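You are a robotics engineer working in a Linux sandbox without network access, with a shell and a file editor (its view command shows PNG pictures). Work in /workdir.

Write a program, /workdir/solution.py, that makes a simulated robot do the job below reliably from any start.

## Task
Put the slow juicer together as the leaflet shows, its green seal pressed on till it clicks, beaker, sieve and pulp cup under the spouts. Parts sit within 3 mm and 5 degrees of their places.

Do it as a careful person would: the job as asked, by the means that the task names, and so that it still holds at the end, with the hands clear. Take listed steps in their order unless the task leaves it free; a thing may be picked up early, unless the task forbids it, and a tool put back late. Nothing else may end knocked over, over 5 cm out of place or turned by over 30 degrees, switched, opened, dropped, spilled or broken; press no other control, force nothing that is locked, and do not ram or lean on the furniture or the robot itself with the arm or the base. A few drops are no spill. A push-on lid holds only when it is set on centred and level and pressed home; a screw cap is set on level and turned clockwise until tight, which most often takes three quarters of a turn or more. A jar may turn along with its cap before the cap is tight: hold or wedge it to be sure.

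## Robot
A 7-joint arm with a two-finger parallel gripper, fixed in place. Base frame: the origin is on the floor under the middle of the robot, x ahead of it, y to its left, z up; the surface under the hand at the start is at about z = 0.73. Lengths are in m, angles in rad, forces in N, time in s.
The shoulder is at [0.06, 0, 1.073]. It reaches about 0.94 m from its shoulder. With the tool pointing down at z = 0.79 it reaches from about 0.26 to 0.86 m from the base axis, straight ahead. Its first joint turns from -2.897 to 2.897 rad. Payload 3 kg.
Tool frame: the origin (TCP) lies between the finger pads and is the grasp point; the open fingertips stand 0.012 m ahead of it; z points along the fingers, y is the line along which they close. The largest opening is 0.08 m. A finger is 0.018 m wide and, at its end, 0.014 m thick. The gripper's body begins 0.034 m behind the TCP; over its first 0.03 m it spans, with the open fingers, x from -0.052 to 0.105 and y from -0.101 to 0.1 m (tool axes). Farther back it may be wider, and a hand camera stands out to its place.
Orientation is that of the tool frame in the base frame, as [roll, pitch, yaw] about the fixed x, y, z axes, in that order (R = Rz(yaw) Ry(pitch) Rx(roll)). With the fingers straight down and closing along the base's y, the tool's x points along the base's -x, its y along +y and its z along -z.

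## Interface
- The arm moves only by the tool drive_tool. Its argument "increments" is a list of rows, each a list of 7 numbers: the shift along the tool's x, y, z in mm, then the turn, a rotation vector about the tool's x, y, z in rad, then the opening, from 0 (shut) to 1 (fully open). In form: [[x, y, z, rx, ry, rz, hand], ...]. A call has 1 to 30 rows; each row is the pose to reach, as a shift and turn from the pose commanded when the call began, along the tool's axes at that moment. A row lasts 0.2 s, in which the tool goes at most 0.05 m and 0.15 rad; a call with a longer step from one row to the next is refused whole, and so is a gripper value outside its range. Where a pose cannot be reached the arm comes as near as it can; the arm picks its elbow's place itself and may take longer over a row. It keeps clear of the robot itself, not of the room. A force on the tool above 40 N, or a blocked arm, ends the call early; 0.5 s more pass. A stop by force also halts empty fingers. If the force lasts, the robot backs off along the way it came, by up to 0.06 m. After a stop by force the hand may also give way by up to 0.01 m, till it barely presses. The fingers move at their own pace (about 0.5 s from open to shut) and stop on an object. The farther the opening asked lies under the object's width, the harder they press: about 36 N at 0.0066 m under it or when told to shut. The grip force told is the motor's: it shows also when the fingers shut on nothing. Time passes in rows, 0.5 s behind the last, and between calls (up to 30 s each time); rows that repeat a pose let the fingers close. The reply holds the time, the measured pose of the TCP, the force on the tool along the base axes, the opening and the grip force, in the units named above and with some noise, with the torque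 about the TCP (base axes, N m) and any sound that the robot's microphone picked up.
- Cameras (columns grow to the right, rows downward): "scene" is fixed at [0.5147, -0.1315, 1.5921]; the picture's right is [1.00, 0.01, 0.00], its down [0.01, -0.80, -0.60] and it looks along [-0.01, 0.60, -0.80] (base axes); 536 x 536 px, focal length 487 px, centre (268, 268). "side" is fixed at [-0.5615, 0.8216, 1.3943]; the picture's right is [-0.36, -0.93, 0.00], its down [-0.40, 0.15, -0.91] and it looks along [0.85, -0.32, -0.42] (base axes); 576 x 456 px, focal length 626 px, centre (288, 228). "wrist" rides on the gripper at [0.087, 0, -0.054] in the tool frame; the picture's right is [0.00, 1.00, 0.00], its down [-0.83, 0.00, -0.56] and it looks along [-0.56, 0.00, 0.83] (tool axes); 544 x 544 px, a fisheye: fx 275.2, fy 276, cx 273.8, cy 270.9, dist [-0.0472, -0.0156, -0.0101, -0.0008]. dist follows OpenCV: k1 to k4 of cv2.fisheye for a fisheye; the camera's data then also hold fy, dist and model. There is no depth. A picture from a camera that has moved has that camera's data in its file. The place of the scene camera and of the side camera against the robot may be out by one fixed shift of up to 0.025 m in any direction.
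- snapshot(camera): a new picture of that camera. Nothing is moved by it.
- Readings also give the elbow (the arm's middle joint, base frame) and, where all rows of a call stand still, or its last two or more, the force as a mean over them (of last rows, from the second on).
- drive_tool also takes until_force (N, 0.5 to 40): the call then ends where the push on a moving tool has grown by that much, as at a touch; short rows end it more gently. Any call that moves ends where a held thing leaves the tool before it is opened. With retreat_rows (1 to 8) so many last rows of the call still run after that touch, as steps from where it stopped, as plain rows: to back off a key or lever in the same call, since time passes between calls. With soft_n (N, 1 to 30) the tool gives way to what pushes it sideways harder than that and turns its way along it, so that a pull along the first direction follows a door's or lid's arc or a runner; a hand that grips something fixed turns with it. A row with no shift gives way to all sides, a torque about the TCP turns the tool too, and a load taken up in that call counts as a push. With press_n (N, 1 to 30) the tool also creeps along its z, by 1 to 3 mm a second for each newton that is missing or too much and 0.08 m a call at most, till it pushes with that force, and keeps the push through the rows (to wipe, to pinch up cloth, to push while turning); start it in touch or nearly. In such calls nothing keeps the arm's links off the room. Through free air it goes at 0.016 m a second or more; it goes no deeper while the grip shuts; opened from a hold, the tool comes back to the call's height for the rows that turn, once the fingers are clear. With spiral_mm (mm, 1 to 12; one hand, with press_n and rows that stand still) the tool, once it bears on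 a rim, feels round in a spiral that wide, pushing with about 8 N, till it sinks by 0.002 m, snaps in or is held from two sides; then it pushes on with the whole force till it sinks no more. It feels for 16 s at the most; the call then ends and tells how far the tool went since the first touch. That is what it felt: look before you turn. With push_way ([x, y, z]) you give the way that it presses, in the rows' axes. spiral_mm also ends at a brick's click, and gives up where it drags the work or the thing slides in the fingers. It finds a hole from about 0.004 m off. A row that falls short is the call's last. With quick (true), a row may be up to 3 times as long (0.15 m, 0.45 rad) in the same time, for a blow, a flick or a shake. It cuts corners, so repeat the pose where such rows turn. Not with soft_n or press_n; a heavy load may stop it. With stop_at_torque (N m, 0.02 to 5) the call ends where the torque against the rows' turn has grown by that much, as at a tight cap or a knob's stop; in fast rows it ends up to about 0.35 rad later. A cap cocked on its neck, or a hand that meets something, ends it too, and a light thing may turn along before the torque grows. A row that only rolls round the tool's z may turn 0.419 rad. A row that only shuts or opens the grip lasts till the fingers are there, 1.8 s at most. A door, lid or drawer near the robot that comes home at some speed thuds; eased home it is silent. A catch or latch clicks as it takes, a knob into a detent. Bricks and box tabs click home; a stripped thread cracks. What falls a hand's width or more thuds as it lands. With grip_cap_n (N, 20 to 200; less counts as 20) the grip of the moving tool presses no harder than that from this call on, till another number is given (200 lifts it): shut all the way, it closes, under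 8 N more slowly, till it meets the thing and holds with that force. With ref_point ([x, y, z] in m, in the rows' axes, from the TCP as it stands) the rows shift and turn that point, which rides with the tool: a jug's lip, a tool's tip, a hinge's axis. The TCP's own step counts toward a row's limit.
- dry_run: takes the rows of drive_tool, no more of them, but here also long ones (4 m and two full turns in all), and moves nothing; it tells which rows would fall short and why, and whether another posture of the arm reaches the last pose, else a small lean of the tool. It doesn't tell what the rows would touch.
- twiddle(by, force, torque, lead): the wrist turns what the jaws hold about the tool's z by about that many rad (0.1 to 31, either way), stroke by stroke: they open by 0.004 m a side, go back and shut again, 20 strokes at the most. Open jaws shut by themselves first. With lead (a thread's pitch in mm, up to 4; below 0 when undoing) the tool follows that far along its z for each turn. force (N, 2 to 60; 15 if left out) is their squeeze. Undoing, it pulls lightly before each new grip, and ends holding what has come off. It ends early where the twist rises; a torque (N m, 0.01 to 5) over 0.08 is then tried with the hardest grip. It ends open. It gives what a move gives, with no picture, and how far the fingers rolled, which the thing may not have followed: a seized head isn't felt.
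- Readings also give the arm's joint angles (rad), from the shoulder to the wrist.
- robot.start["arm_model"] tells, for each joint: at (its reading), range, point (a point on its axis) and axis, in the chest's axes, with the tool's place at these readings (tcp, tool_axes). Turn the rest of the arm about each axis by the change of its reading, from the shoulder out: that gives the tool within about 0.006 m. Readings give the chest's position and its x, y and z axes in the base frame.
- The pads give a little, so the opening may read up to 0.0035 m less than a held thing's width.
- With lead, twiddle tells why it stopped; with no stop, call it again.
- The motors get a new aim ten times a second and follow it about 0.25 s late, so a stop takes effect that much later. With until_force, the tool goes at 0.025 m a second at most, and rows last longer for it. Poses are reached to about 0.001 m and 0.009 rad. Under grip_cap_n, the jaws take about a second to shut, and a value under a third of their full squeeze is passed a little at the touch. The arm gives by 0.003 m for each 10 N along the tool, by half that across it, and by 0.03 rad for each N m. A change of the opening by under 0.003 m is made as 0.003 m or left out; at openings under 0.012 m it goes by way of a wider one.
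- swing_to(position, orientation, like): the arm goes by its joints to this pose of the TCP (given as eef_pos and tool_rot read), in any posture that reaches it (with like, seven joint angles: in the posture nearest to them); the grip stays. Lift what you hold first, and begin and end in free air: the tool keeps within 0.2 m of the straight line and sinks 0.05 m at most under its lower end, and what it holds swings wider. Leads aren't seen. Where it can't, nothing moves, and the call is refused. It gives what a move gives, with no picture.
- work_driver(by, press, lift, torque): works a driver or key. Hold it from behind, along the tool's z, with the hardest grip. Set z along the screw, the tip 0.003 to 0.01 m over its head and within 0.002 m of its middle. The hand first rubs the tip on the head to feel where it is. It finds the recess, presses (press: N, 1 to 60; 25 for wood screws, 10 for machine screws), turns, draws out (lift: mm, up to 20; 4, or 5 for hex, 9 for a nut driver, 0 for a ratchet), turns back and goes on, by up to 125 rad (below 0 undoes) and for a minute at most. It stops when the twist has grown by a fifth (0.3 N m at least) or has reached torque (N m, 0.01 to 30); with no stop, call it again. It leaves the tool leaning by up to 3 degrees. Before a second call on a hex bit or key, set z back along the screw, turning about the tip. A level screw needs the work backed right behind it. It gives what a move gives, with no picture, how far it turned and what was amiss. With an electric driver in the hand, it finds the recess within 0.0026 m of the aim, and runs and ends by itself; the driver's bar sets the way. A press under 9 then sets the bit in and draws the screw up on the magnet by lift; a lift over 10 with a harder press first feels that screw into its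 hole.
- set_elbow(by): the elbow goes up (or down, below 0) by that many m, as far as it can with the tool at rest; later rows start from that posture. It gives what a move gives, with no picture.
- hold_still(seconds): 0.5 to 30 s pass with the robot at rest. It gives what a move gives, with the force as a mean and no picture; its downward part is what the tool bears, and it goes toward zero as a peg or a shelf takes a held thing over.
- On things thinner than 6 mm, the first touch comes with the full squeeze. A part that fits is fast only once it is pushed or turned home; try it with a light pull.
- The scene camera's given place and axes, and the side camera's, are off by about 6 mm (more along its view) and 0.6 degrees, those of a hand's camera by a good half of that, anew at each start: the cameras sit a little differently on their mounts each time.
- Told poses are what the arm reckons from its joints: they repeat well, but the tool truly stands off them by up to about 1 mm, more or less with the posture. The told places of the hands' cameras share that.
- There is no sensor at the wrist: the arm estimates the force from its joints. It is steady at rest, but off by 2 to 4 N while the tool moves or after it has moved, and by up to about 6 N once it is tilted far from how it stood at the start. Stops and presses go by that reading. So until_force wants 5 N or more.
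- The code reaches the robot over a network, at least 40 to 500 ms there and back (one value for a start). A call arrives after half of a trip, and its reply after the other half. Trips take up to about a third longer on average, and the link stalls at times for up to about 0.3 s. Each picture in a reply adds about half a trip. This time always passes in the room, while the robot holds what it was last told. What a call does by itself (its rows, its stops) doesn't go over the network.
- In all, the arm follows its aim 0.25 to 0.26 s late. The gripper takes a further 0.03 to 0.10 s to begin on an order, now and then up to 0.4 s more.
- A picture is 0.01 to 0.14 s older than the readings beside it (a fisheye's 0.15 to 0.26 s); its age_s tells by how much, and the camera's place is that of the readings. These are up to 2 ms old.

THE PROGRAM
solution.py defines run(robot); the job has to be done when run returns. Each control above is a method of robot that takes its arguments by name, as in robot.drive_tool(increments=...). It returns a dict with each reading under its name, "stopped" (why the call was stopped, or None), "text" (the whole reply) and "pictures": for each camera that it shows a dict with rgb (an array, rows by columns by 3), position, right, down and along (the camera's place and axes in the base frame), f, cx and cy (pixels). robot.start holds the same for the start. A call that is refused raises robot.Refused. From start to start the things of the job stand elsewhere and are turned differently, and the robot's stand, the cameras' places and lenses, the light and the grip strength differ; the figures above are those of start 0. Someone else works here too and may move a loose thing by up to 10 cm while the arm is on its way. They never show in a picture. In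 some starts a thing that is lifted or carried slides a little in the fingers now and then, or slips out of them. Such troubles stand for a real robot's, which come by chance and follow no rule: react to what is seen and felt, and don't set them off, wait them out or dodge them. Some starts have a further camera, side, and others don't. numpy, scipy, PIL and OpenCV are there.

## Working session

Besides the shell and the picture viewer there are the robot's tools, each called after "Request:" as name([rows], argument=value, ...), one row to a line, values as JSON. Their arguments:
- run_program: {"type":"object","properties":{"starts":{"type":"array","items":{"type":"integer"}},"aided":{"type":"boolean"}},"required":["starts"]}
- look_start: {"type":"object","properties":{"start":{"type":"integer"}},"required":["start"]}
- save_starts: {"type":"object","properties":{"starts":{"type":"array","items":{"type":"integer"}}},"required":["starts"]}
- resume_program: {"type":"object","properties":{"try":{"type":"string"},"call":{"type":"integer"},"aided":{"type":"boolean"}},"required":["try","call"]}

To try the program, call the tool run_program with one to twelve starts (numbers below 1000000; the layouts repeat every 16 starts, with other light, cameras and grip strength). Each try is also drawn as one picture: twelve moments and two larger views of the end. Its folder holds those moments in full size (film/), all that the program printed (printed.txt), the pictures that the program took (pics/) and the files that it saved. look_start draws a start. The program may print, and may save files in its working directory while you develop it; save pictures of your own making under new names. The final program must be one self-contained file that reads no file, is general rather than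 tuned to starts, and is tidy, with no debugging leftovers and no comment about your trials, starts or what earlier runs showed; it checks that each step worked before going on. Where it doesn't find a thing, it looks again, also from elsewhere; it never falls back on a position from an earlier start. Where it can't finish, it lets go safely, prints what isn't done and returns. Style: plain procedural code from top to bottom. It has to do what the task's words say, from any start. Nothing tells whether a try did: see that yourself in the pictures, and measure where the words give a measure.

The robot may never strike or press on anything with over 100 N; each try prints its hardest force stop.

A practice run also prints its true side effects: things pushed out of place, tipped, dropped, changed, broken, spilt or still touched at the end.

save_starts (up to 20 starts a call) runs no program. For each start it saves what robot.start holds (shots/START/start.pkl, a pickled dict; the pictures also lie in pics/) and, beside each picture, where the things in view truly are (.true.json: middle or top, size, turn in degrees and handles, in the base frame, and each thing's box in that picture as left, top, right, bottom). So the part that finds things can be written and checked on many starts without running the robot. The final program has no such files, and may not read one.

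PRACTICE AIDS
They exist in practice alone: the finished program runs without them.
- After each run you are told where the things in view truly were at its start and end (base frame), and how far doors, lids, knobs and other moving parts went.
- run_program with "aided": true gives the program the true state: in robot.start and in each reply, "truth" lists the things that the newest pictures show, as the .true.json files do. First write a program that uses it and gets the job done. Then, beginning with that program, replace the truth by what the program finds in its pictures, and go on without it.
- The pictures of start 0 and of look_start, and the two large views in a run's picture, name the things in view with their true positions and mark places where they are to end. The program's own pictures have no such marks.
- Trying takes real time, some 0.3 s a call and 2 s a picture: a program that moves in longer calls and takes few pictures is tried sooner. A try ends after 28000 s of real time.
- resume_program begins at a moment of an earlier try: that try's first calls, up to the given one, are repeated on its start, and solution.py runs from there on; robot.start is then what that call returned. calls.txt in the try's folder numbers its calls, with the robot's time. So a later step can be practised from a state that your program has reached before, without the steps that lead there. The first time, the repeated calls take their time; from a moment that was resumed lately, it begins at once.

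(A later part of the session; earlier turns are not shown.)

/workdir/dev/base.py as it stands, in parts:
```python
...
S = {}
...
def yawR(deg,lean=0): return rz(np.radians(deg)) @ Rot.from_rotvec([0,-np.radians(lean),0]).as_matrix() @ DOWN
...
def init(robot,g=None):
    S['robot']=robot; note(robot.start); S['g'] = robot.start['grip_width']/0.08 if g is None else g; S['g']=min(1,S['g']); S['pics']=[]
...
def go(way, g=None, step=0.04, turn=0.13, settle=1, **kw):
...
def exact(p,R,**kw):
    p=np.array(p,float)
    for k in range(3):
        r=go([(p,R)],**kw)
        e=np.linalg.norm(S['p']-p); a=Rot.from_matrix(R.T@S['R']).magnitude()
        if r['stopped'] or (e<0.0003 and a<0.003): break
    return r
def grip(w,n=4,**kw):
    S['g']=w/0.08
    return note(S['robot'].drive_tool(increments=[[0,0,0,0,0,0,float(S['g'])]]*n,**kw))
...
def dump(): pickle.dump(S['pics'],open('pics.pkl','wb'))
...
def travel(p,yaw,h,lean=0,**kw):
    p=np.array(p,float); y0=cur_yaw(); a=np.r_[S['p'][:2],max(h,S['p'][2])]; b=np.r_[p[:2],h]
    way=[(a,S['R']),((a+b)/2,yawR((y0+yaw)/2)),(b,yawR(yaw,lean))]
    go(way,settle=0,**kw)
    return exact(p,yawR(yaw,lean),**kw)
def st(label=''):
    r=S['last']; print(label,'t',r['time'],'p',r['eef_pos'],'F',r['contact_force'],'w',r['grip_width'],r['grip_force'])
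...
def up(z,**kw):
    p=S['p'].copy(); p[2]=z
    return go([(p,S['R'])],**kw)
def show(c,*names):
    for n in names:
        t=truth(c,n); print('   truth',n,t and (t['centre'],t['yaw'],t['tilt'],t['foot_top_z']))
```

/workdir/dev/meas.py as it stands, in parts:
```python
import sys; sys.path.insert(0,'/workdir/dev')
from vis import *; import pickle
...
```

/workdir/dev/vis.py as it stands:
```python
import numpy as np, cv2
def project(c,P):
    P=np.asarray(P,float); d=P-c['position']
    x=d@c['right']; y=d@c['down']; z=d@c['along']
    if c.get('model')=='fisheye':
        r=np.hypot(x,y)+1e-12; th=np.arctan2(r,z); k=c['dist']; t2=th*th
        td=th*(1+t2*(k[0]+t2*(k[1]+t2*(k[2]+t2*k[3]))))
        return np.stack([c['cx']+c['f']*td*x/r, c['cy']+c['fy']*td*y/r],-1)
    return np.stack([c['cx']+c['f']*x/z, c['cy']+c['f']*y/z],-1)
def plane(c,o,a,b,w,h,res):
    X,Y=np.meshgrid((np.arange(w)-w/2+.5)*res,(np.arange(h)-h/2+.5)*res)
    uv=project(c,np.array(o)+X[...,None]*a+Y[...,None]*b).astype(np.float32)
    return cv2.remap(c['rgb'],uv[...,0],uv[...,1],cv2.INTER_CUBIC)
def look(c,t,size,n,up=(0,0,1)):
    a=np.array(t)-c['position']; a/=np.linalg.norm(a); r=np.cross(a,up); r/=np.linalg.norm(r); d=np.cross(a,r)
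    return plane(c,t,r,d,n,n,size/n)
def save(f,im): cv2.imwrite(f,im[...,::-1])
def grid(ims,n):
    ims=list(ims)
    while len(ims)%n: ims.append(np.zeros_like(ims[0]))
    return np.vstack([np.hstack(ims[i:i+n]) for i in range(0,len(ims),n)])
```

View /tmp/a.png

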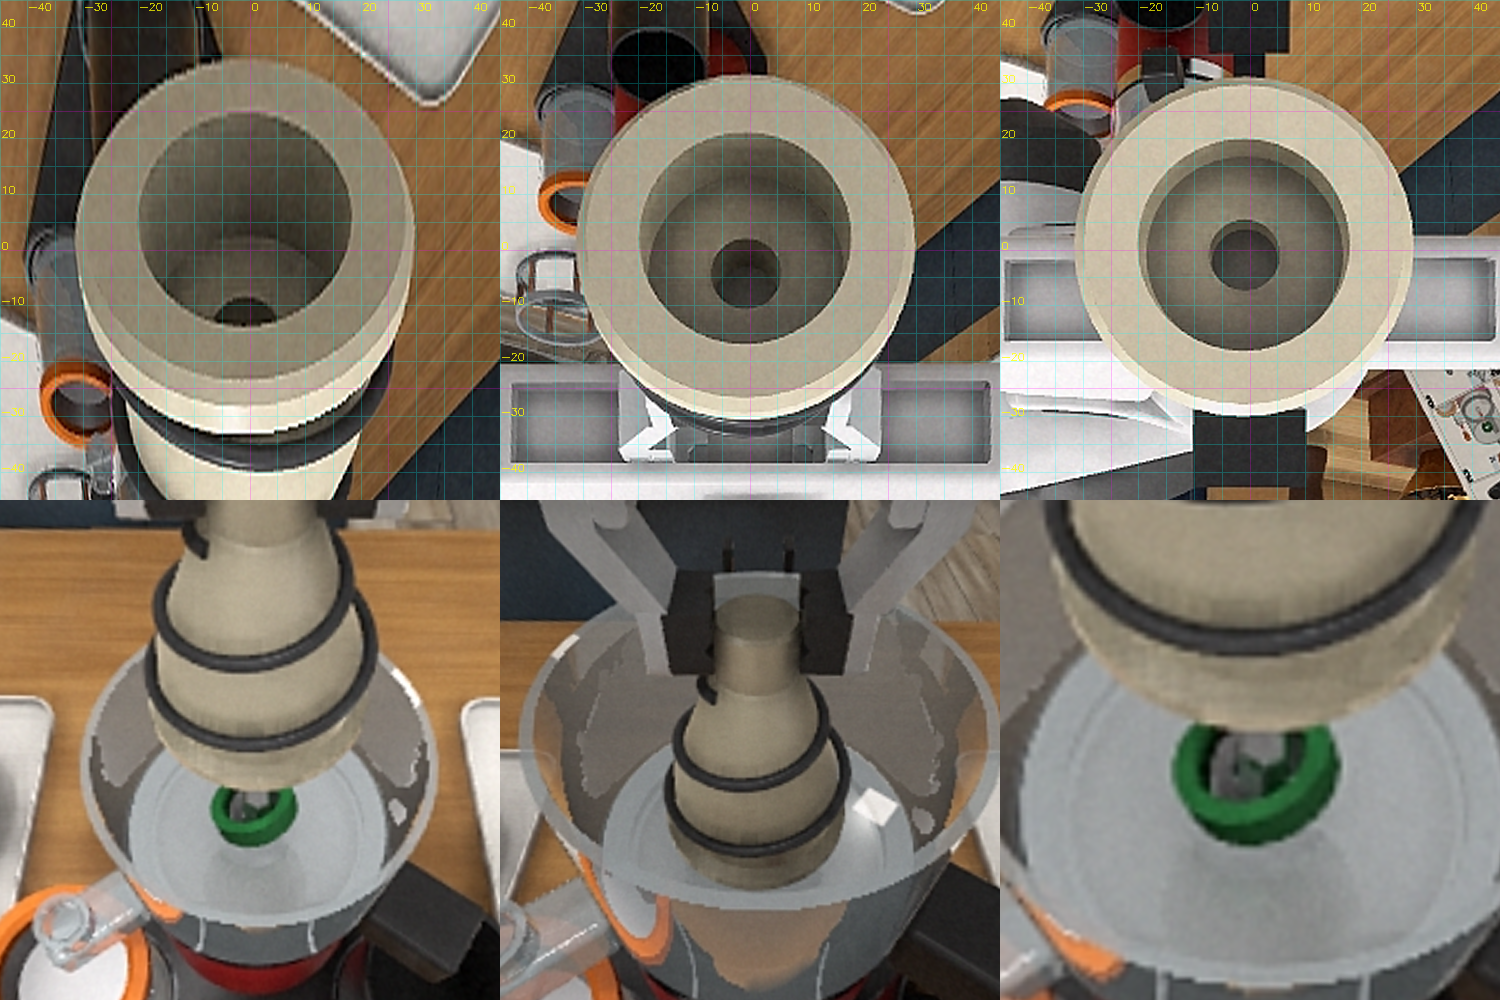

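```bash
cd /workdir; cat >> dev/base.py <<'EOF'
def probe(p,yaw,z0,z1,label,f=6):
    exact([p[0],p[1],z0],yawR(yaw),step=.02)
    r=go([([p[0],p[1],z1],yawR(yaw))],step=.001,until_force=f,settle=0); st(label)
    z=S['p'][2]; up(z0); return z
EOF
cat > dev/e1.py <<'EOF'
def run(robot):
    init(robot)
    A=np.array([.427,.357,0])+V*.0142
    o=np.array([.713,.153,0])
    up(.8)
    travel(o+Z*.86,10,1.0,g=.9); exact(o+Z*.8125,yawR(10),step=.01)
    grip(0,5,grip_cap_n=200); st('gripped'); up(.83)
    z0=probe(o,10,.818,.805,'tray')
    travel(A+Z*1.03,45,1.05); L=z0-.734
    for lab,q,h in [('shaft',A,.886),('hub',A+U*.0245,.8746),('floor',A+U*.032,.862),('rim',A+U*.06,.927)]:
        travel(q+Z*(h+L+.006),45,1.03)
        z=probe(q,45,h+L+.006,h+L-.008,lab); print('==',lab,z-L)
    dump()
EOF
cat dev/base.py dev/e1.py > solution.py
```

```text
(no output)
```

Request:
resume_program(try="008_start13", call=121, aided=true)

```text
start 13: the program ran to its end; ended at 254 s after 55 calls; force stops 0; side effects: sj pusher is still touched; picture: runs/011_start13/film.png
truly, at the start (base frame, m): juicer motor middle [0.427, 0.357, 0.812], turned -45.0 degrees; juicer bowl middle [0.147, 0.486, 0.774], turned -45.0 degrees; wiper frame middle [0.207, 0.606, 0.762], turned -45.0 degrees; juicer strainer middle [0.322, 0.54, 0.765], turned -45.0 degrees; auger middle [0.581, 0.021, 0.771], turned -45.0 degrees; chute lid middle [0.5, 0.123, 0.781], turned -45.0 degrees; fruit pusher middle [0.713, 0.153, 0.773], turned -172.0 degrees; spout stopper middle [0.181, 0.346, 0.745], turned 173.0 degrees; juice beaker middle [0.568, 0.224, 0.775], turned -45.0 degrees; pulp cup middle [0.646, 0.093, 0.775], turned -147.0 degrees; froth sieve middle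 [0.67, 0.27, 0.747], turned 41.0 degrees; green seal middle [0.346, 0.717, 0.734], turned 33.0 degrees; left draining tray middle [0.224, 0.532, 0.736], turned -45.0 degrees; right draining tray middle [0.603, 0.153, 0.736], turned -45.0 degrees; juicer leaflet middle [0.761, 0.651, 1.033], turned -46.0 degrees
truly, at the end (base frame, m): juicer motor middle [0.427, 0.357, 0.812], turned -45.0 degrees; juicer bowl middle [0.44, 0.368, 0.892], turned -45.0 degrees; wiper frame middle [0.207, 0.606, 0.762], turned -45.0 degrees; juicer strainer middle [0.322, 0.54, 0.765], turned -45.0 degrees; auger middle [0.581, 0.021, 0.771], turned -45.0 degrees; chute lid middle [0.5, 0.123, 0.781], turned -45.0 degrees; fruit pusher middle [0.48, 0.324, 0.972], turned -137.0 degrees; spout stopper middle [0.181, 0.346, 0.745], turned 173.0 degrees; juice beaker middle [0.338, 0.385, 0.779], turned -65.0 degrees; pulp cup middle [0.456, 0.268, 0.779], turned -91.0 degrees; froth sieve middle [0.339, 0.385, 0.817], turned 21.0 degrees; green seal middle [0.346, 0.717, 0.734], turned 33.0 degrees; right draining tray middle [0.603, 0.153, 0.736], turned -45.0 degrees; juicer leaflet middle [0.761, 0.651, 1.033], turned -46.0 degrees; left draining tray middle [0.224, 0.532, 0.736], turned -45.0 degrees
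gripped t 189.6 p [0.713, 0.1524, 0.8125] F [1.6, -0.5, 1.1] w 0.0428 30.9
   STOP 196.8 stopped in row 10: the force on the tool changed by as much as was asked; t [0.7131, 0.153, 0.8125] [0.9, 0.1, 0.7]
tray t 196.8 p [0.7131, 0.153, 0.8125] F [0.9, 0.1, 0.7] w 0.0428 30.8
   STOP 216.4 stopped in row 11: the force on the tool changed by as much as was asked; t [0.4374, 0.3672, 0.9645] [1.2, -0.6, -0.3]
shaft t 216.4 p [0.4374, 0.3672, 0.9645] F [1.2, -0.6, -0.3] w 0.0428 31.1
== shaft 0.886
   STOP 228.9 stopped in row 12: the force on the tool changed by as much as was asked; t [0.4546, 0.3493, 0.9523] [2.2, -2.1, 0.3]
hub t 228.9 p [0.4546, 0.3493, 0.9523] F [2.2, -2.1, 0.3] w 0.0428 31.2
== hub 0.8738
   STOP 240.9 stopped in row 8: the force on the tool changed by as much as was asked; th [0.4597, 0.345, 0.9408] [0.2, -0.1, 1.7]
floor t 240.9 p [0.4597, 0.345, 0.9408] F [0.2, -0.1, 1.7] w 0.0428 31.4
== floor 0.8623
   STOP 253.2 stopped in row 11: the force on the tool changed by as much as was asked; t [0.4802, 0.3246, 1.0053] [1.8, -0.1, 0.8]
rim t 253.2 p [0.4802, 0.3246, 1.0053] F [1.8, -0.1, 0.8] w 0.0428 31.1
== rim 0.9268000000000001
```

```bash
cd /workdir; python3 -c "
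import sys; sys.path.insert(0,'dev')
from vis import *; import pickle
ims=[]
for i in range(16):
    c=pickle.load(open(f'shots/{i}/start.pkl','rb'))['pictures']['wrist']; ims.append(cv2.resize(c['rgb'],(375,375),interpolation=cv2.INTER_AREA)); print(i,c['rgb'].shape,c['f'],c['fy'],c['cx'],c['cy'],c['dist'])
save('/tmp/a.png',grid(ims,4))
"
```

```text
0 (544, 544, 3) 275.2 276.0 273.8 270.9 [-0.0472 -0.0156 -0.0101 -0.0008]
1 (544, 544, 3) 275.2 276.0 273.8 270.9 [-0.0472 -0.0156 -0.0101 -0.0008]
2 (544, 544, 3) 275.2 276.0 273.8 270.9 [-0.0472 -0.0156 -0.0101 -0.0008]
3 (544, 544, 3) 275.2 276.0 273.8 270.9 [-0.0472 -0.0156 -0.0101 -0.0008]
4 (544, 544, 3) 275.2 276.0 273.8 270.9 [-0.0472 -0.0156 -0.0101 -0.0008]
5 (544, 544, 3) 275.2 276.0 273.8 270.9 [-0.0472 -0.0156 -0.0101 -0.0008]
6 (544, 544, 3) 275.2 276.0 273.8 270.9 [-0.0472 -0.0156 -0.0101 -0.0008]
7 (544, 544, 3) 275.2 276.0 273.8 270.9 [-0.0472 -0.0156 -0.0101 -0.0008]
8 (544, 544, 3) 275.2 276.0 273.8 270.9 [-0.0472 -0.0156 -0.0101 -0.0008]
9 (544, 544, 3) 275.2 276.0 273.8 270.9 [-0.0472 -0.0156 -0.0101 -0.0008]
10 (544, 544, 3) 275.2 276.0 273.8 270.9 [-0.0472 -0.0156 -0.0101 -0.0008]
11 (544, 544, 3) 275.2 276.0 273.8 270.9 [-0.0472 -0.0156 -0.0101 -0.0008]
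12 (544, 544, 3) 275.2 276.0 273.8 270.9 [-0.0472 -0.0156 -0.0101 -0.0008]
13 (544, 544, 3) 275.2 276.0 273.8 270.9 [-0.0472 -0.0156 -0.0101 -0.0008]
14 (544, 544, 3) 275.2 276.0 273.8 270.9 [-0.0472 -0.0156 -0.0101 -0.0008]
15 (544, 544, 3) 275.2 276.0 273.8 270.9 [-0.0472 -0.0156 -0.0101 -0.0008]
```

View /tmp/a.png

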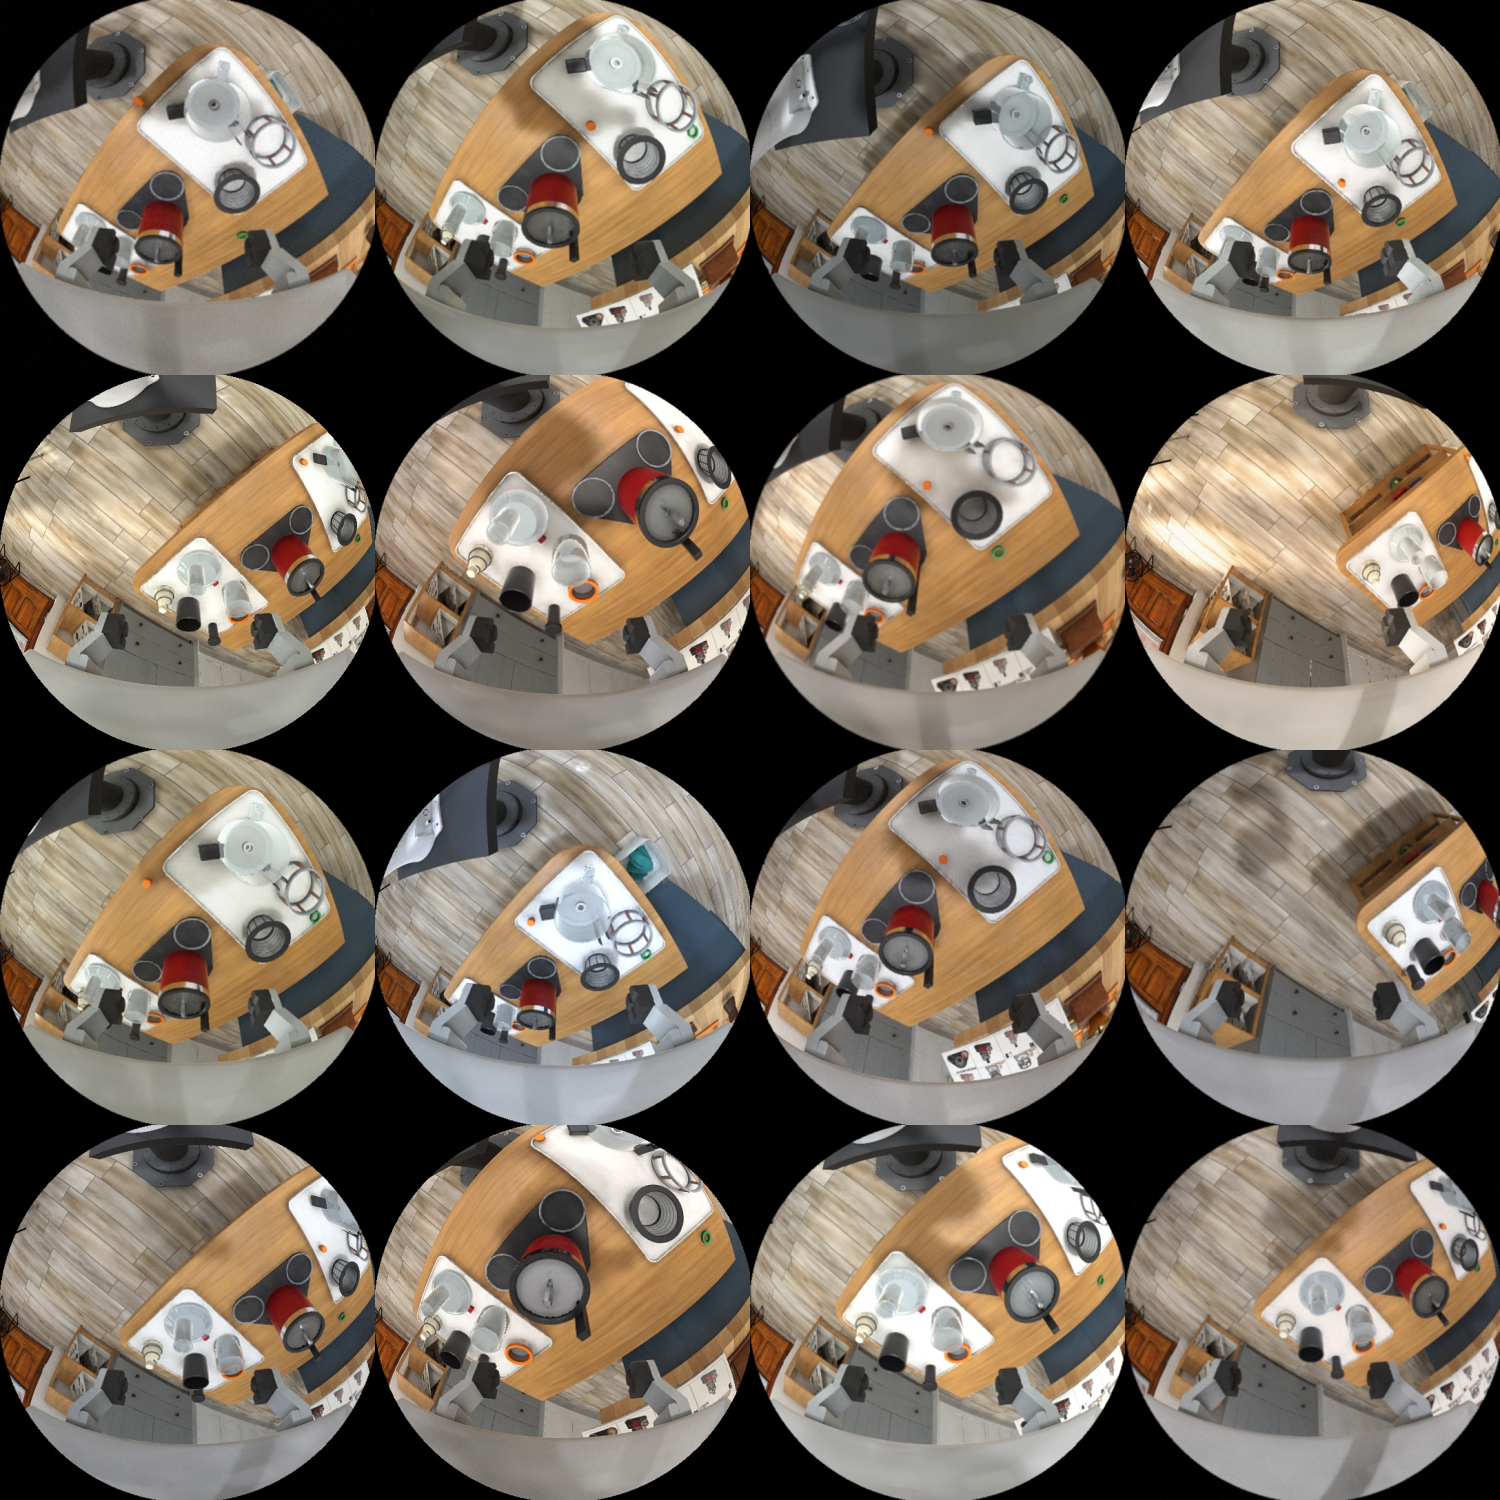

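```bash
cd /workdir; cat > dev/p1.py <<'EOF'
import cv2
import numpy as np
from scipy.spatial.transform import Rotation

MM = 0.001
X, Y, Z = np.eye(3)
DOWN = np.diag([-1.0, 1.0, -1.0])

# ---------------------------------------------------------------- the parts
# Millimetres, origin in the middle of the foot, z up, y toward the juicer's back.
#   body:  opaque profile (radius, height), counter-clockwise
#   rings: further visible circles (radius, height, x, y)
#   tubes: clear cylinders (radius, bottom, top, x, y)
#   boxes: opaque blocks (bearing in degrees, near, far, left, right, bottom, top)
SEAT = {"beaker": (-82.7, -57.9, 8.0), "cup": (82.7, -57.9, 8.0)}
SHAPES = {
    "motor": dict(
        body=[(0, 8), (55, 8), (55, 127.3), (54.3, 128), (46, 128), (46, 122), (0, 122)],
        rings=[(r, z, x, y) for x, y, _ in SEAT.values() for r, z in ((40.6, 11.3), (37.4, 10.5))],
        boxes=[(90, 57, 71, -7.5, 7.5, 130, 165)]),
    "beaker": dict(rings=[(36, 82, 0, 0), (33.5, 82, 0, 0)], tubes=[(36, 5, 78, 0, 0)]),
    "cup": dict(body=[(0, 0), (35, 0), (36, 1), (36, 81.3), (35.3, 82), (33.5, 82), (33.5, 3), (0, 3)]),
    "sieve": dict(body=[(0, 0), (25, 0), (30, 16), (37, 16), (37, 25.4), (36.4, 26), (31, 26), (28, 23), (28, 16), (23, 2), (0, 2)],
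                  rings=[(28, 17, 0, 0)]),
    "bowl": dict(rings=[(56, 75, 0, 0), (53, 75, 0, 0), (53, 10, 0, 0), (11, 22, 0, 0), (6.3, 22, 0, 0)],
                 boxes=[(90, 56, 70, 9.5, 12, 8, 80), (90, 56, 70, -12, -9.5, 8, 80), (-35, 56, 88, -13, 13, 8, 32)]),
    "stopper": dict(body=[(0, 0), (5, 0), (6, 1.5), (6, 9), (9, 9), (9, 20.8), (7.8, 22), (0, 22)]),
    "seal": dict(body=[(11.5, 0), (17, 0), (17, 8.6), (16.6, 9), (11.5, 9)]),
    "frame": dict(body=[(46, 46), (50.5, 46), (50.5, 56), (46, 56)], base=[(46, 0), (50.5, 0), (50.5, 8), (46, 8)]),
    "strainer": dict(body=[(30.6, 0), (33, 0), (41.5, 57.5), (52, 57.5), (52, 61.5), (39.5, 61.5), (39.5, 57.5)]),
    "auger": dict(body=[(0, 0), (28, 0), (29, 2), (29, 8), (20, 42), (10, 61), (10, 74), (9, 75), (0, 75)]),
    "lid": dict(rings=[(60, 6, 0, 0), (21, 95, 0, -15), (18.5, 95, 0, -15)], tubes=[(21, 35, 92, 0, -15)],
                boxes=[(90, 60, 71, -7.5, 7.5, 3, 10)]),
    "pusher": dict(body=[(0, 0), (15.5, 0), (17, 1.5), (17, 66), (22, 66), (22, 76.3), (20.3, 78), (0, 78)]),
}


# ---------------------------------------------------------------- geometry
def turn(vector):
    return Rotation.from_rotvec(vector).as_matrix()


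def turn_between(a, b):
    """Rotation vector, in base axes, that takes orientation a to orientation b."""
    return Rotation.from_matrix(b @ a.T).as_rotvec()


def unit(v):
    return v / np.maximum(np.linalg.norm(v, axis=-1, keepdims=True), 1e-12)


# ---------------------------------------------------------------- cameras
def make_view(picture, tool=None, opening=0.0):
    axes = Rotation.from_matrix(np.column_stack([picture[k] for k in ("right", "down", "along")])).as_matrix()
    image = cv2.GaussianBlur(np.asarray(picture["rgb"], np.float32), (0, 0), 0.8)
    return dict(picture, told=(np.array(picture["position"], float), axes), image=image, tool=tool, opening=opening)


def camera(view):
    """Place and axes of a view's camera, with the measured error of the wrist mount taken out."""
    place, axes = view["told"]
    if view["tool"] is None:
        return place, axes
    return place + axes @ STATE["mount"][:3], axes @ turn(STATE["mount"][3:])


def project(view, points):
    place, axes = camera(view)
    x, y, z = np.moveaxis((points - place) @ axes, -1, 0)
    off = np.hypot(x, y) + 1e-12
    if "dist" in view:
        angle = np.minimum(np.arctan2(off, z), 1.3)
        k1, k2, k3, k4 = view["dist"]
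        sq = angle * angle
        scale = angle * (1 + sq * (k1 + sq * (k2 + sq * (k3 + sq * k4)))) / off
    else:
        scale = 1 / np.maximum(z, 1e-3)
    return np.stack([view["cx"] + view["f"] * scale * x, view["cy"] + view.get("fy", view["f"]) * scale * y], -1)


def sample(image, pixels):
    flat = pixels.reshape(len(pixels), -1, 2).astype(np.float32)
    values = cv2.remap(image, flat[..., 0], flat[..., 1], cv2.INTER_CUBIC, borderMode=cv2.BORDER_REPLICATE)
    return values.reshape(pixels.shape[:-1] + image.shape[2:])


def behind_box(eye, points, low, high):
    """Which points an axis-parallel box hides from the eye."""
    ray = points - eye
    ray = np.where(np.abs(ray) < 1e-9, 1e-9, ray)
    a, b = (np.array(low) - eye) / ray, (np.array(high) - eye) / ray
    enter, leave = np.minimum(a, b).max(-1), np.maximum(a, b).min(-1)
    return (enter < leave) & (enter < 1) & (leave > 0)


def in_sight(view, points):
    """Which points lie inside the picture and are not hidden by the hand."""
    pixels = project(view, points)
    rows, cols = view["image"].shape[:2]
    seen = (pixels > 4).all(-1) & (pixels < (cols - 5, rows - 5)).all(-1)
    if view["tool"] is None:
        return seen
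    seen &= np.hypot(pixels[..., 0] - view["cx"], pixels[..., 1] - view["cy"]) < 0.47 * cols
    place, axes = view["tool"]
    eye, local = (camera(view)[0] - place) @ axes / MM, (points - place) @ axes / MM
    seen &= ~behind_box(eye, local, (-30, -105, -100), (26, 105, -33))
    pad = view["opening"] / MM / 2
    for side in (1, -1):
        for inner, outer, back, front in ((0.5, 15, -9, 13), (8, 22, -18, -8), (12, 28, -35, -17)):
            y = sorted((side * (pad + inner), side * (pad + outer)))
            seen &= ~behind_box(eye, local, (-10.5, y[0], back), (10.5, y[1], front))
    return seen


# ---------------------------------------------------------------- outlines
def ring_points(radius, height, x=0.0, y=0.0):
    angle = np.linspace(0, 2 * np.pi, int(24 + 1.5 * radius), endpoint=False)
    out = np.column_stack([np.cos(angle), np.sin(angle), 0 * angle])
    return radius * out + (x, y, height), np.cross(Z, out), out


def limb_points(eye, start, end):
    """Points and tangents of the two lines where a cone's side turns away from the eye."""
    (r0, z0), (r1, z1) = start, end
    if abs(z1 - z0) < 4:
        return []
    cosine = (r0 + (r1 - r0) * (eye[2] - z0) / (z1 - z0)) / max(np.hypot(*eye[:2]), 1e-6)
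    if abs(cosine) > 0.98:
        return []
    lines = []
    for side in (1, -1):
        angle = np.arctan2(eye[1], eye[0]) + side * np.arccos(cosine)
        out = np.array([np.cos(angle), np.sin(angle), 0])
        lines.append(line_points(r0 * out + z0 * Z, r1 * out + z1 * Z))
    return lines


def line_points(start, end):
    count = int(2 + np.linalg.norm(end - start) / 3)
    share = (np.arange(count)[:, None] + 0.5) / count
    return start + share * (end - start), np.tile(unit(end - start), (count, 1))


def profile_outline(profile, eye):
    lines = []
    for k, (radius, height) in enumerate(profile):
        before, after = profile[k - 1], profile[(k + 1) % len(profile)]
        if radius == 0:
            continue
        points, tangents, out = ring_points(radius, height)
        sight = np.column_stack([((eye - points) * out).sum(1), eye[2] - points[:, 2]])
        facing = [sight @ (z1 - z0, r0 - r1) > 0 for (r0, z0), (r1, z1) in ((before, profile[k]), (profile[k], after))]
        edge = facing[0] != facing[1]
        lines += [(points[edge], tangents[edge])] + limb_points(eye, profile[k], after)
    return lines


def box_frame(box):
    bearing, near, far, left, right, bottom, top = box
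    return turn(np.radians(bearing) * Z), np.array([near, left, bottom], float), np.array([far, right, top], float)


def box_outline(box, eye):
    axes, low, high = box_frame(box)
    local = eye @ axes
    facing = np.array([local < low, local > high])
    lines = []
    for along in range(3):
        a, b = (along + 1) % 3, (along + 2) % 3
        for i in (0, 1):
            for j in (0, 1):
                if facing[i, a] != facing[j, b] and high[along] - low[along] > 4:
                    start = low.copy()
                    start[a], start[b] = (low, high)[i][a], (low, high)[j][b]
                    end = start.copy()
                    end[along] = high[along]
                    lines.append(line_points(axes @ start, axes @ end))
    return lines


def solid_mask(shape):
    """The inside of a shape's profiles, in quarter millimetres of radius and height."""
    if "mask" not in shape:
        mask = np.zeros((720, 280), np.uint8)
        for key in ("body", "base"):
            if key in shape:
                cv2.fillPoly(mask, [np.round(np.array(shape[key]) * 4).astype(np.int32) + (0, 8)], 1)
        shape["mask"] = cv2.erode(mask, np.ones((5, 5), np.uint8))
    return shape["mask"]


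def hidden_by(shape, eye, points):
    """Which points (in the shape's frame, mm) its opaque pieces hide from the eye."""
    hidden = np.zeros(len(points), bool)
    if "body" in shape:
        mask = solid_mask(shape)
        steps = points[:, None] + unit(eye - points)[:, None] * np.arange(1.0, 150, 1.5)[:, None]
        radius = np.minimum(np.hypot(steps[..., 0], steps[..., 1]) * 4, mask.shape[1] - 1).astype(int)
        height = np.clip(steps[..., 2] * 4 + 8, 0, mask.shape[0] - 1).astype(int)
        hidden |= mask[height, radius].any(1)
    for box in shape.get("boxes", ()):
        axes, low, high = box_frame(box)
        hidden |= behind_box(eye @ axes, points @ axes, low + 0.4, high - 0.4)
    return hidden


def outline(shape, pose, view, others=()):
    """Points and tangents, in the base frame, of the edges that a part shows in a view."""
    place, axes = pose
    eye = (camera(view)[0] - place) @ axes / MM
    lines = [ring_points(*ring)[:2] for ring in shape.get("rings", ())]
    for key in ("body", "base"):
        lines += profile_outline(shape.get(key, ()), eye)
    for radius, bottom, top, x, y in shape.get("tubes", ()):
        lines += [(p + (x, y, 0), t) for p, t in limb_points(eye - (x, y, 0), (radius, bottom), (radius, top))]
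    for box in shape.get("boxes", ()):
        lines += box_outline(box, eye)
    points, tangents = (np.vstack(column) for column in zip(*lines))
    keep = ~hidden_by(shape, eye, points)
    points, tangents = place + points * MM @ axes.T, tangents @ axes.T
    for other, (place, axes) in others:
        keep &= ~hidden_by(other, (camera(view)[0] - place) @ axes / MM, (points - place) @ axes / MM)
    keep &= in_sight(view, points)
    return points[keep], tangents[keep]


def normals_in(view, points, tangents):
    pixels = project(view, points)
    along = unit(project(view, points + 0.1 * MM * tangents) - pixels)
    return pixels, np.stack([along[..., 1], -along[..., 0]], -1)


def contrast(view, pixels, normals):
    """Colour step across an edge, with dark places given a fair say."""
    a, b = sample(view["image"], pixels + 0.6 * normals), sample(view["image"], pixels - 0.6 * normals)
    return np.linalg.norm(a - b, axis=-1) * np.sqrt(120 / (np.abs(a + b).mean(-1) / 2 + 20))


def nearest_edges(view, points, tangents, reach):
    """Distance (px) from each outline point to its edge in the picture, the edge's weight, and px per metre."""
    pixels, normals = normals_in(view, points, tangents)
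    steps = np.arange(-reach - 0.5, reach + 0.6, 0.5)
    strength = contrast(view, pixels[:, None] + steps[:, None] * normals[:, None], normals[:, None])
    left, mid, right = strength[:, :-2], strength[:, 1:-1], strength[:, 2:]
    merit = np.where((mid >= left) & (mid >= right), np.minimum(mid, 40), 0) * np.exp(-(steps[1:-1] / reach) ** 2)
    row, best = np.arange(len(points)), merit.argmax(1)
    left, mid, right = left[row, best], mid[row, best], right[row, best]
    offset = steps[1:-1][best] + 0.25 * (left - right) / np.minimum(left - 2 * mid + right, -1e-6)
    weight = np.where(merit[row, best] > 0, mid ** 2 / (mid ** 2 + 64), 0)
    slope = np.column_stack([((project(view, points + 1e-5 * e) - pixels) * normals).sum(1) for e in (X, Y, Z)]) / 1e-5
    return np.where(weight > 0, offset, 0), weight, slope


def robust_step(jacobian, offset, weight, scale, sigma, gone):
    """Gauss-Newton step that ignores stray edges and keeps within sigma of the first guess."""
    step, stiffness = np.zeros(len(sigma)), np.diag(1 / sigma ** 2)
    for _ in range(6):
        w = 0.25 * weight / (1 + ((offset - jacobian @ step) / scale) ** 2) ** 2
        step = np.linalg.solve(jacobian.T * w @ jacobian + stiffness, jacobian.T * w @ offset - stiffness @ gone)
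    return step


def fit_pose(shape, views, pose, sigma, reaches=(4, 3, 2, 2), pivot=None, frame=np.eye(3), others=(), mount_sigma=None):
    """Fit a part's outline to the pictures; sigma bounds shift and turn along the frame's axes.
    With mount_sigma the wrist camera's mount is fitted too. Gives the pose and the share of the outline found."""
    place, axes = pose
    pivot = place if pivot is None else pivot
    sigma = np.maximum(np.r_[sigma, [] if mount_sigma is None else mount_sigma], 1e-7)
    gone, support = np.zeros(len(sigma)), 0.0
    for reach in reaches:
        rows = []
        for view in views:
            points, tangents = outline(shape, (place, axes), view, others)
            if len(points) == 0:
                continue
            offset, weight, slope = nearest_edges(view, points, tangents, reach)
            eye, eye_axes = camera(view)
            columns = [slope @ frame, np.cross(points - pivot, slope) @ frame]
            if mount_sigma is not None:
                columns += [-slope @ eye_axes, -np.cross(points - eye, slope) @ eye_axes]
            rows.append((np.hstack(columns), offset, weight))
        if sum(len(row[1]) for row in rows) < 15:
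            return pose, 0.0
        jacobian, offset, weight = (np.concatenate(column) for column in zip(*rows))
        step = robust_step(jacobian, offset, weight, 0.5 * reach, sigma, gone)
        gone += step
        spin = turn(frame @ step[3:6])
        place, axes = pivot + spin @ (place - pivot) + frame @ step[:3], spin @ axes
        pivot = pivot + frame @ step[:3]
        if mount_sigma is not None:
            STATE["mount"] = STATE["mount"] + step[6:]
        support = np.mean(weight * (np.abs(offset - jacobian @ step) < 0.9))
    return (place, axes), support


STATE = {"mount": np.zeros(6)}
EOF
cat > dev/tk.py <<'EOF'
import sys,pickle; sys.path.insert(0,'/workdir/dev')
from p1 import *
import vis
np.set_printoptions(precision=2,suppress=True,linewidth=200)
U=np.array([1,-1,0])/2**.5; V=np.array([1,1,0])/2**.5
def mv(c): return make_view(c,c['tool'],c.get('width',0.08))
def crop(v,t,size,n,draw=()):
    eye=camera(v)[0]; a=unit(t-eye); r=unit(np.cross(a,Z) if abs(a[2])<.995 else np.cross(a,V)); d=np.cross(a,r)
    g=(np.arange(n)-n/2+.5)*size/n; P=t+g[None,:,None]*r+g[:,None,None]*d
    im=sample(np.ascontiguousarray(v['rgb']),project(v,P)).copy()
    for shape,pose in draw:
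        p,_=outline(shape,pose,v); q=eye+(p-eye)*(((t-eye)@a)/((p-eye)@a))[:,None]-t
        for x,y in zip(q@r,q@d): cv2.circle(im,(int(round((x/size*n+n/2-.5)*16)),int(round((y/size*n+n/2-.5)*16))),14,(255,0,255),-1,cv2.LINE_AA,4)
    return im
def label(im,s): cv2.putText(im,s,(4,14),0,.45,(0,0,0),3); cv2.putText(im,s,(4,14),0,.45,(255,255,0),1); return im
NAMES={'motor':'juicer motor','beaker':'juice beaker','cup':'pulp cup','sieve':'froth sieve','bowl':'juicer bowl','stopper':'spout stopper','seal':'green seal','frame':'wiper frame','strainer':'juicer strainer','auger':'auger','lid':'chute lid','pusher':'fruit pusher'}
OFFS={'motor':14.2,'bowl':-4.1,'lid':-5.5}
def true_pose(n,t):
    R=turn(np.radians(t['yaw'])*Z); p=np.array([*t['centre'][:2],t['foot_top_z'][0]])+R@Y*OFFS.get(n,0)*MM
    return p,R
EOF
cat > /tmp/t1.py <<'EOF'
import sys; sys.path.insert(0,'/workdir/dev')
from tk import *
P,T=pickle.load(open('runs/005_start14/parts.pkl','rb')); W=[mv(c) for c in P]
pose,s=fit_pose(SHAPES['motor'],W[:7],true_pose('motor',T['juicer motor']),[.01,.01,.002,0,0,.05],(14,10,8,6,4,3,2,2),mount_sigma=[.006]*3+[.01]*3)
print(STATE['mount']*1000,np.load('/tmp/d14.npy')*1000,(pose[0]-true_pose('motor',T['juicer motor'])[0])*1000,s)
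ims=[]
for n,N in NAMES.items():
    I=[i for i,c in enumerate(P) if c['name']==N]; tp=true_pose(n,T[N])
    pose,s=fit_pose(SHAPES[n],[W[i] for i in I],tp,[.01,.01,.003,0,0,.05 if 'boxes' in SHAPES[n] else 0])
    print(n,(pose[0]-tp[0])*1000,np.degrees(turn_between(tp[1],pose[1])),round(s,2))
    for i in I:
        q,s=fit_pose(SHAPES[n],[W[i]],pose,[.01,.01,0,0,0,.05 if 'boxes' in SHAPES[n] else 0]); print('     ',(q[0]-pose[0])[:2]*1000,round(s,2),end='')
    print()
    ims.append(crop(W[I[1 if n!='bowl' else 2]],P[I[0]]['t'],max(T[N]['size'])*1.35,375,[(SHAPES[n],pose)]))
vis.save('/tmp/a.png',vis.grid(ims,4))
EOF
python3 /tmp/t1.py
```

```text
[ 4.07 -1.99 -2.37  6.24  4.07 -3.76] [ 4.31 -1.97 -2.06  6.24  3.57 -1.91] [ 0.69 -0.72 -0.51] 0.78861773
motor [ 0.69 -0.72 -0.52] [-0.    0.   -0.11] 0.79
      [-0.09  0.28] 0.76      [0.2  0.02] 0.9      [-0.09 -0.13] 0.74      [-0.04  0.05] 0.76      [-0.03 -0.05] 0.81      [0.41 0.02] 0.73      [-0.01  0.05] 0.81
beaker [ 0.53  0.4  -0.72] [ 0.  0. -0.] 0.63
      [-0.12 -0.41] 0.58      [ 0.34 -0.18] 0.65      [-0.22  0.18] 0.61      [-0.44 -0.03] 0.53      [-0.04  0.32] 0.69      [-0.69  1.48] 0.55      [ 0.31 -0.  ] 0.78
cup [ 0.62 -0.53 -0.51] [-0.  0. -0.] 0.5
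      [-0.05 -1.01] 0.59      [ 0.82 -0.39] 0.65      [-0.26  0.52] 0.64      [-0.86  0.13] 0.6      [0.37 0.03] 0.97      [0.18 2.07] 0.68      [ 0.18 -0.32] 0.98
sieve [ 0.53 -0.38 -0.52] [-0. -0. -0.] 0.85
      [-0.22 -0.2 ] 0.87      [ 0.1  -0.02] 0.87      [0.01 0.3 ] 0.88      [-0.11 -0.06] 0.85      [0.21 0.19] 0.8      [0.22 0.04] 0.8      [-0.05 -0.27] 0.87
bowl [ 0.21  0.02 -0.56] [-0.   -0.    0.09] 0.55
      [ 0.18 -0.15] 0.53      [0.14 0.08] 0.49      [0.1  0.15] 0.62      [-0.15 -0.09] 0.6      [-0.19 -0.01] 0.58      [-0.38  0.02] 0.51      [0.05 0.12] 0.56
stopper [ 1.03 -0.3  -0.86] [ 0. -0.  0.] 0.85
      [ 0.   -0.18] 0.87      [0.2  0.11] 0.86      [-0.11  0.11] 0.91
seal [ 0.31 -0.87  0.24] [0. 0. 0.] 0.72
      [ 0.03 -0.75] 0.88      [-0.08  0.24] 0.71      [-0.06  0.08] 0.86      [0.47 0.37] 0.9
frame [ 1.02  0.01 -0.61] [ 0. -0. -0.] 0.49
      [ 0.06 -0.23] 0.52      [ 0.06 -0.01] 0.48      [-0.37  0.03] 0.49      [-0.07 -0.2 ] 0.52      [-0.04  0.1 ] 0.51      [-0.24  0.2 ] 0.52      [0.3  0.25] 0.57
strainer [ 1.22 -0.86 -1.03] [ 0. -0. -0.] 0.75
      [ 0.16 -0.34] 0.77      [0.29 0.21] 0.73      [-0.2   0.11] 0.71      [-0.33 -0.1 ] 0.75      [0.05 0.16] 0.95      [-0.99  0.2 ] 0.7      [ 0.2 -0.1] 0.95
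auger [ 0.16 -0.06 -0.26] [ 0.  0. -0.] 0.52
      [-0.66 -0.16] 0.54      [-0.2  -0.46] 0.51      [0.04 0.61] 0.53      [-0.38  0.02] 0.52      [0.21 0.2 ] 0.82      [0.12 0.58] 0.6      [ 0.51 -0.66] 0.58
lid [-0.35 -0.95 -0.6 ] [ 0.   -0.   -0.38] 0.44
      [-0.13  0.98] 0.46      [ 0.09 -0.32] 0.58      [-0.01 -0.17] 0.55      [0.6  0.21] 0.48      [ 0.47 -0.12] 0.38      [0.49 3.52] 0.42      [0.17 0.53] 0.37
pusher [ 0.18  0.28 -1.17] [-0. -0. -0.] 0.48
      [-0.45 -0.43] 0.56      [ 0.9  -0.15] 0.6      [0.34 0.31] 0.57      [-0.5  -0.19] 0.61      [0.63 0.08] 0.57      [0.04 1.69] 0.66
```

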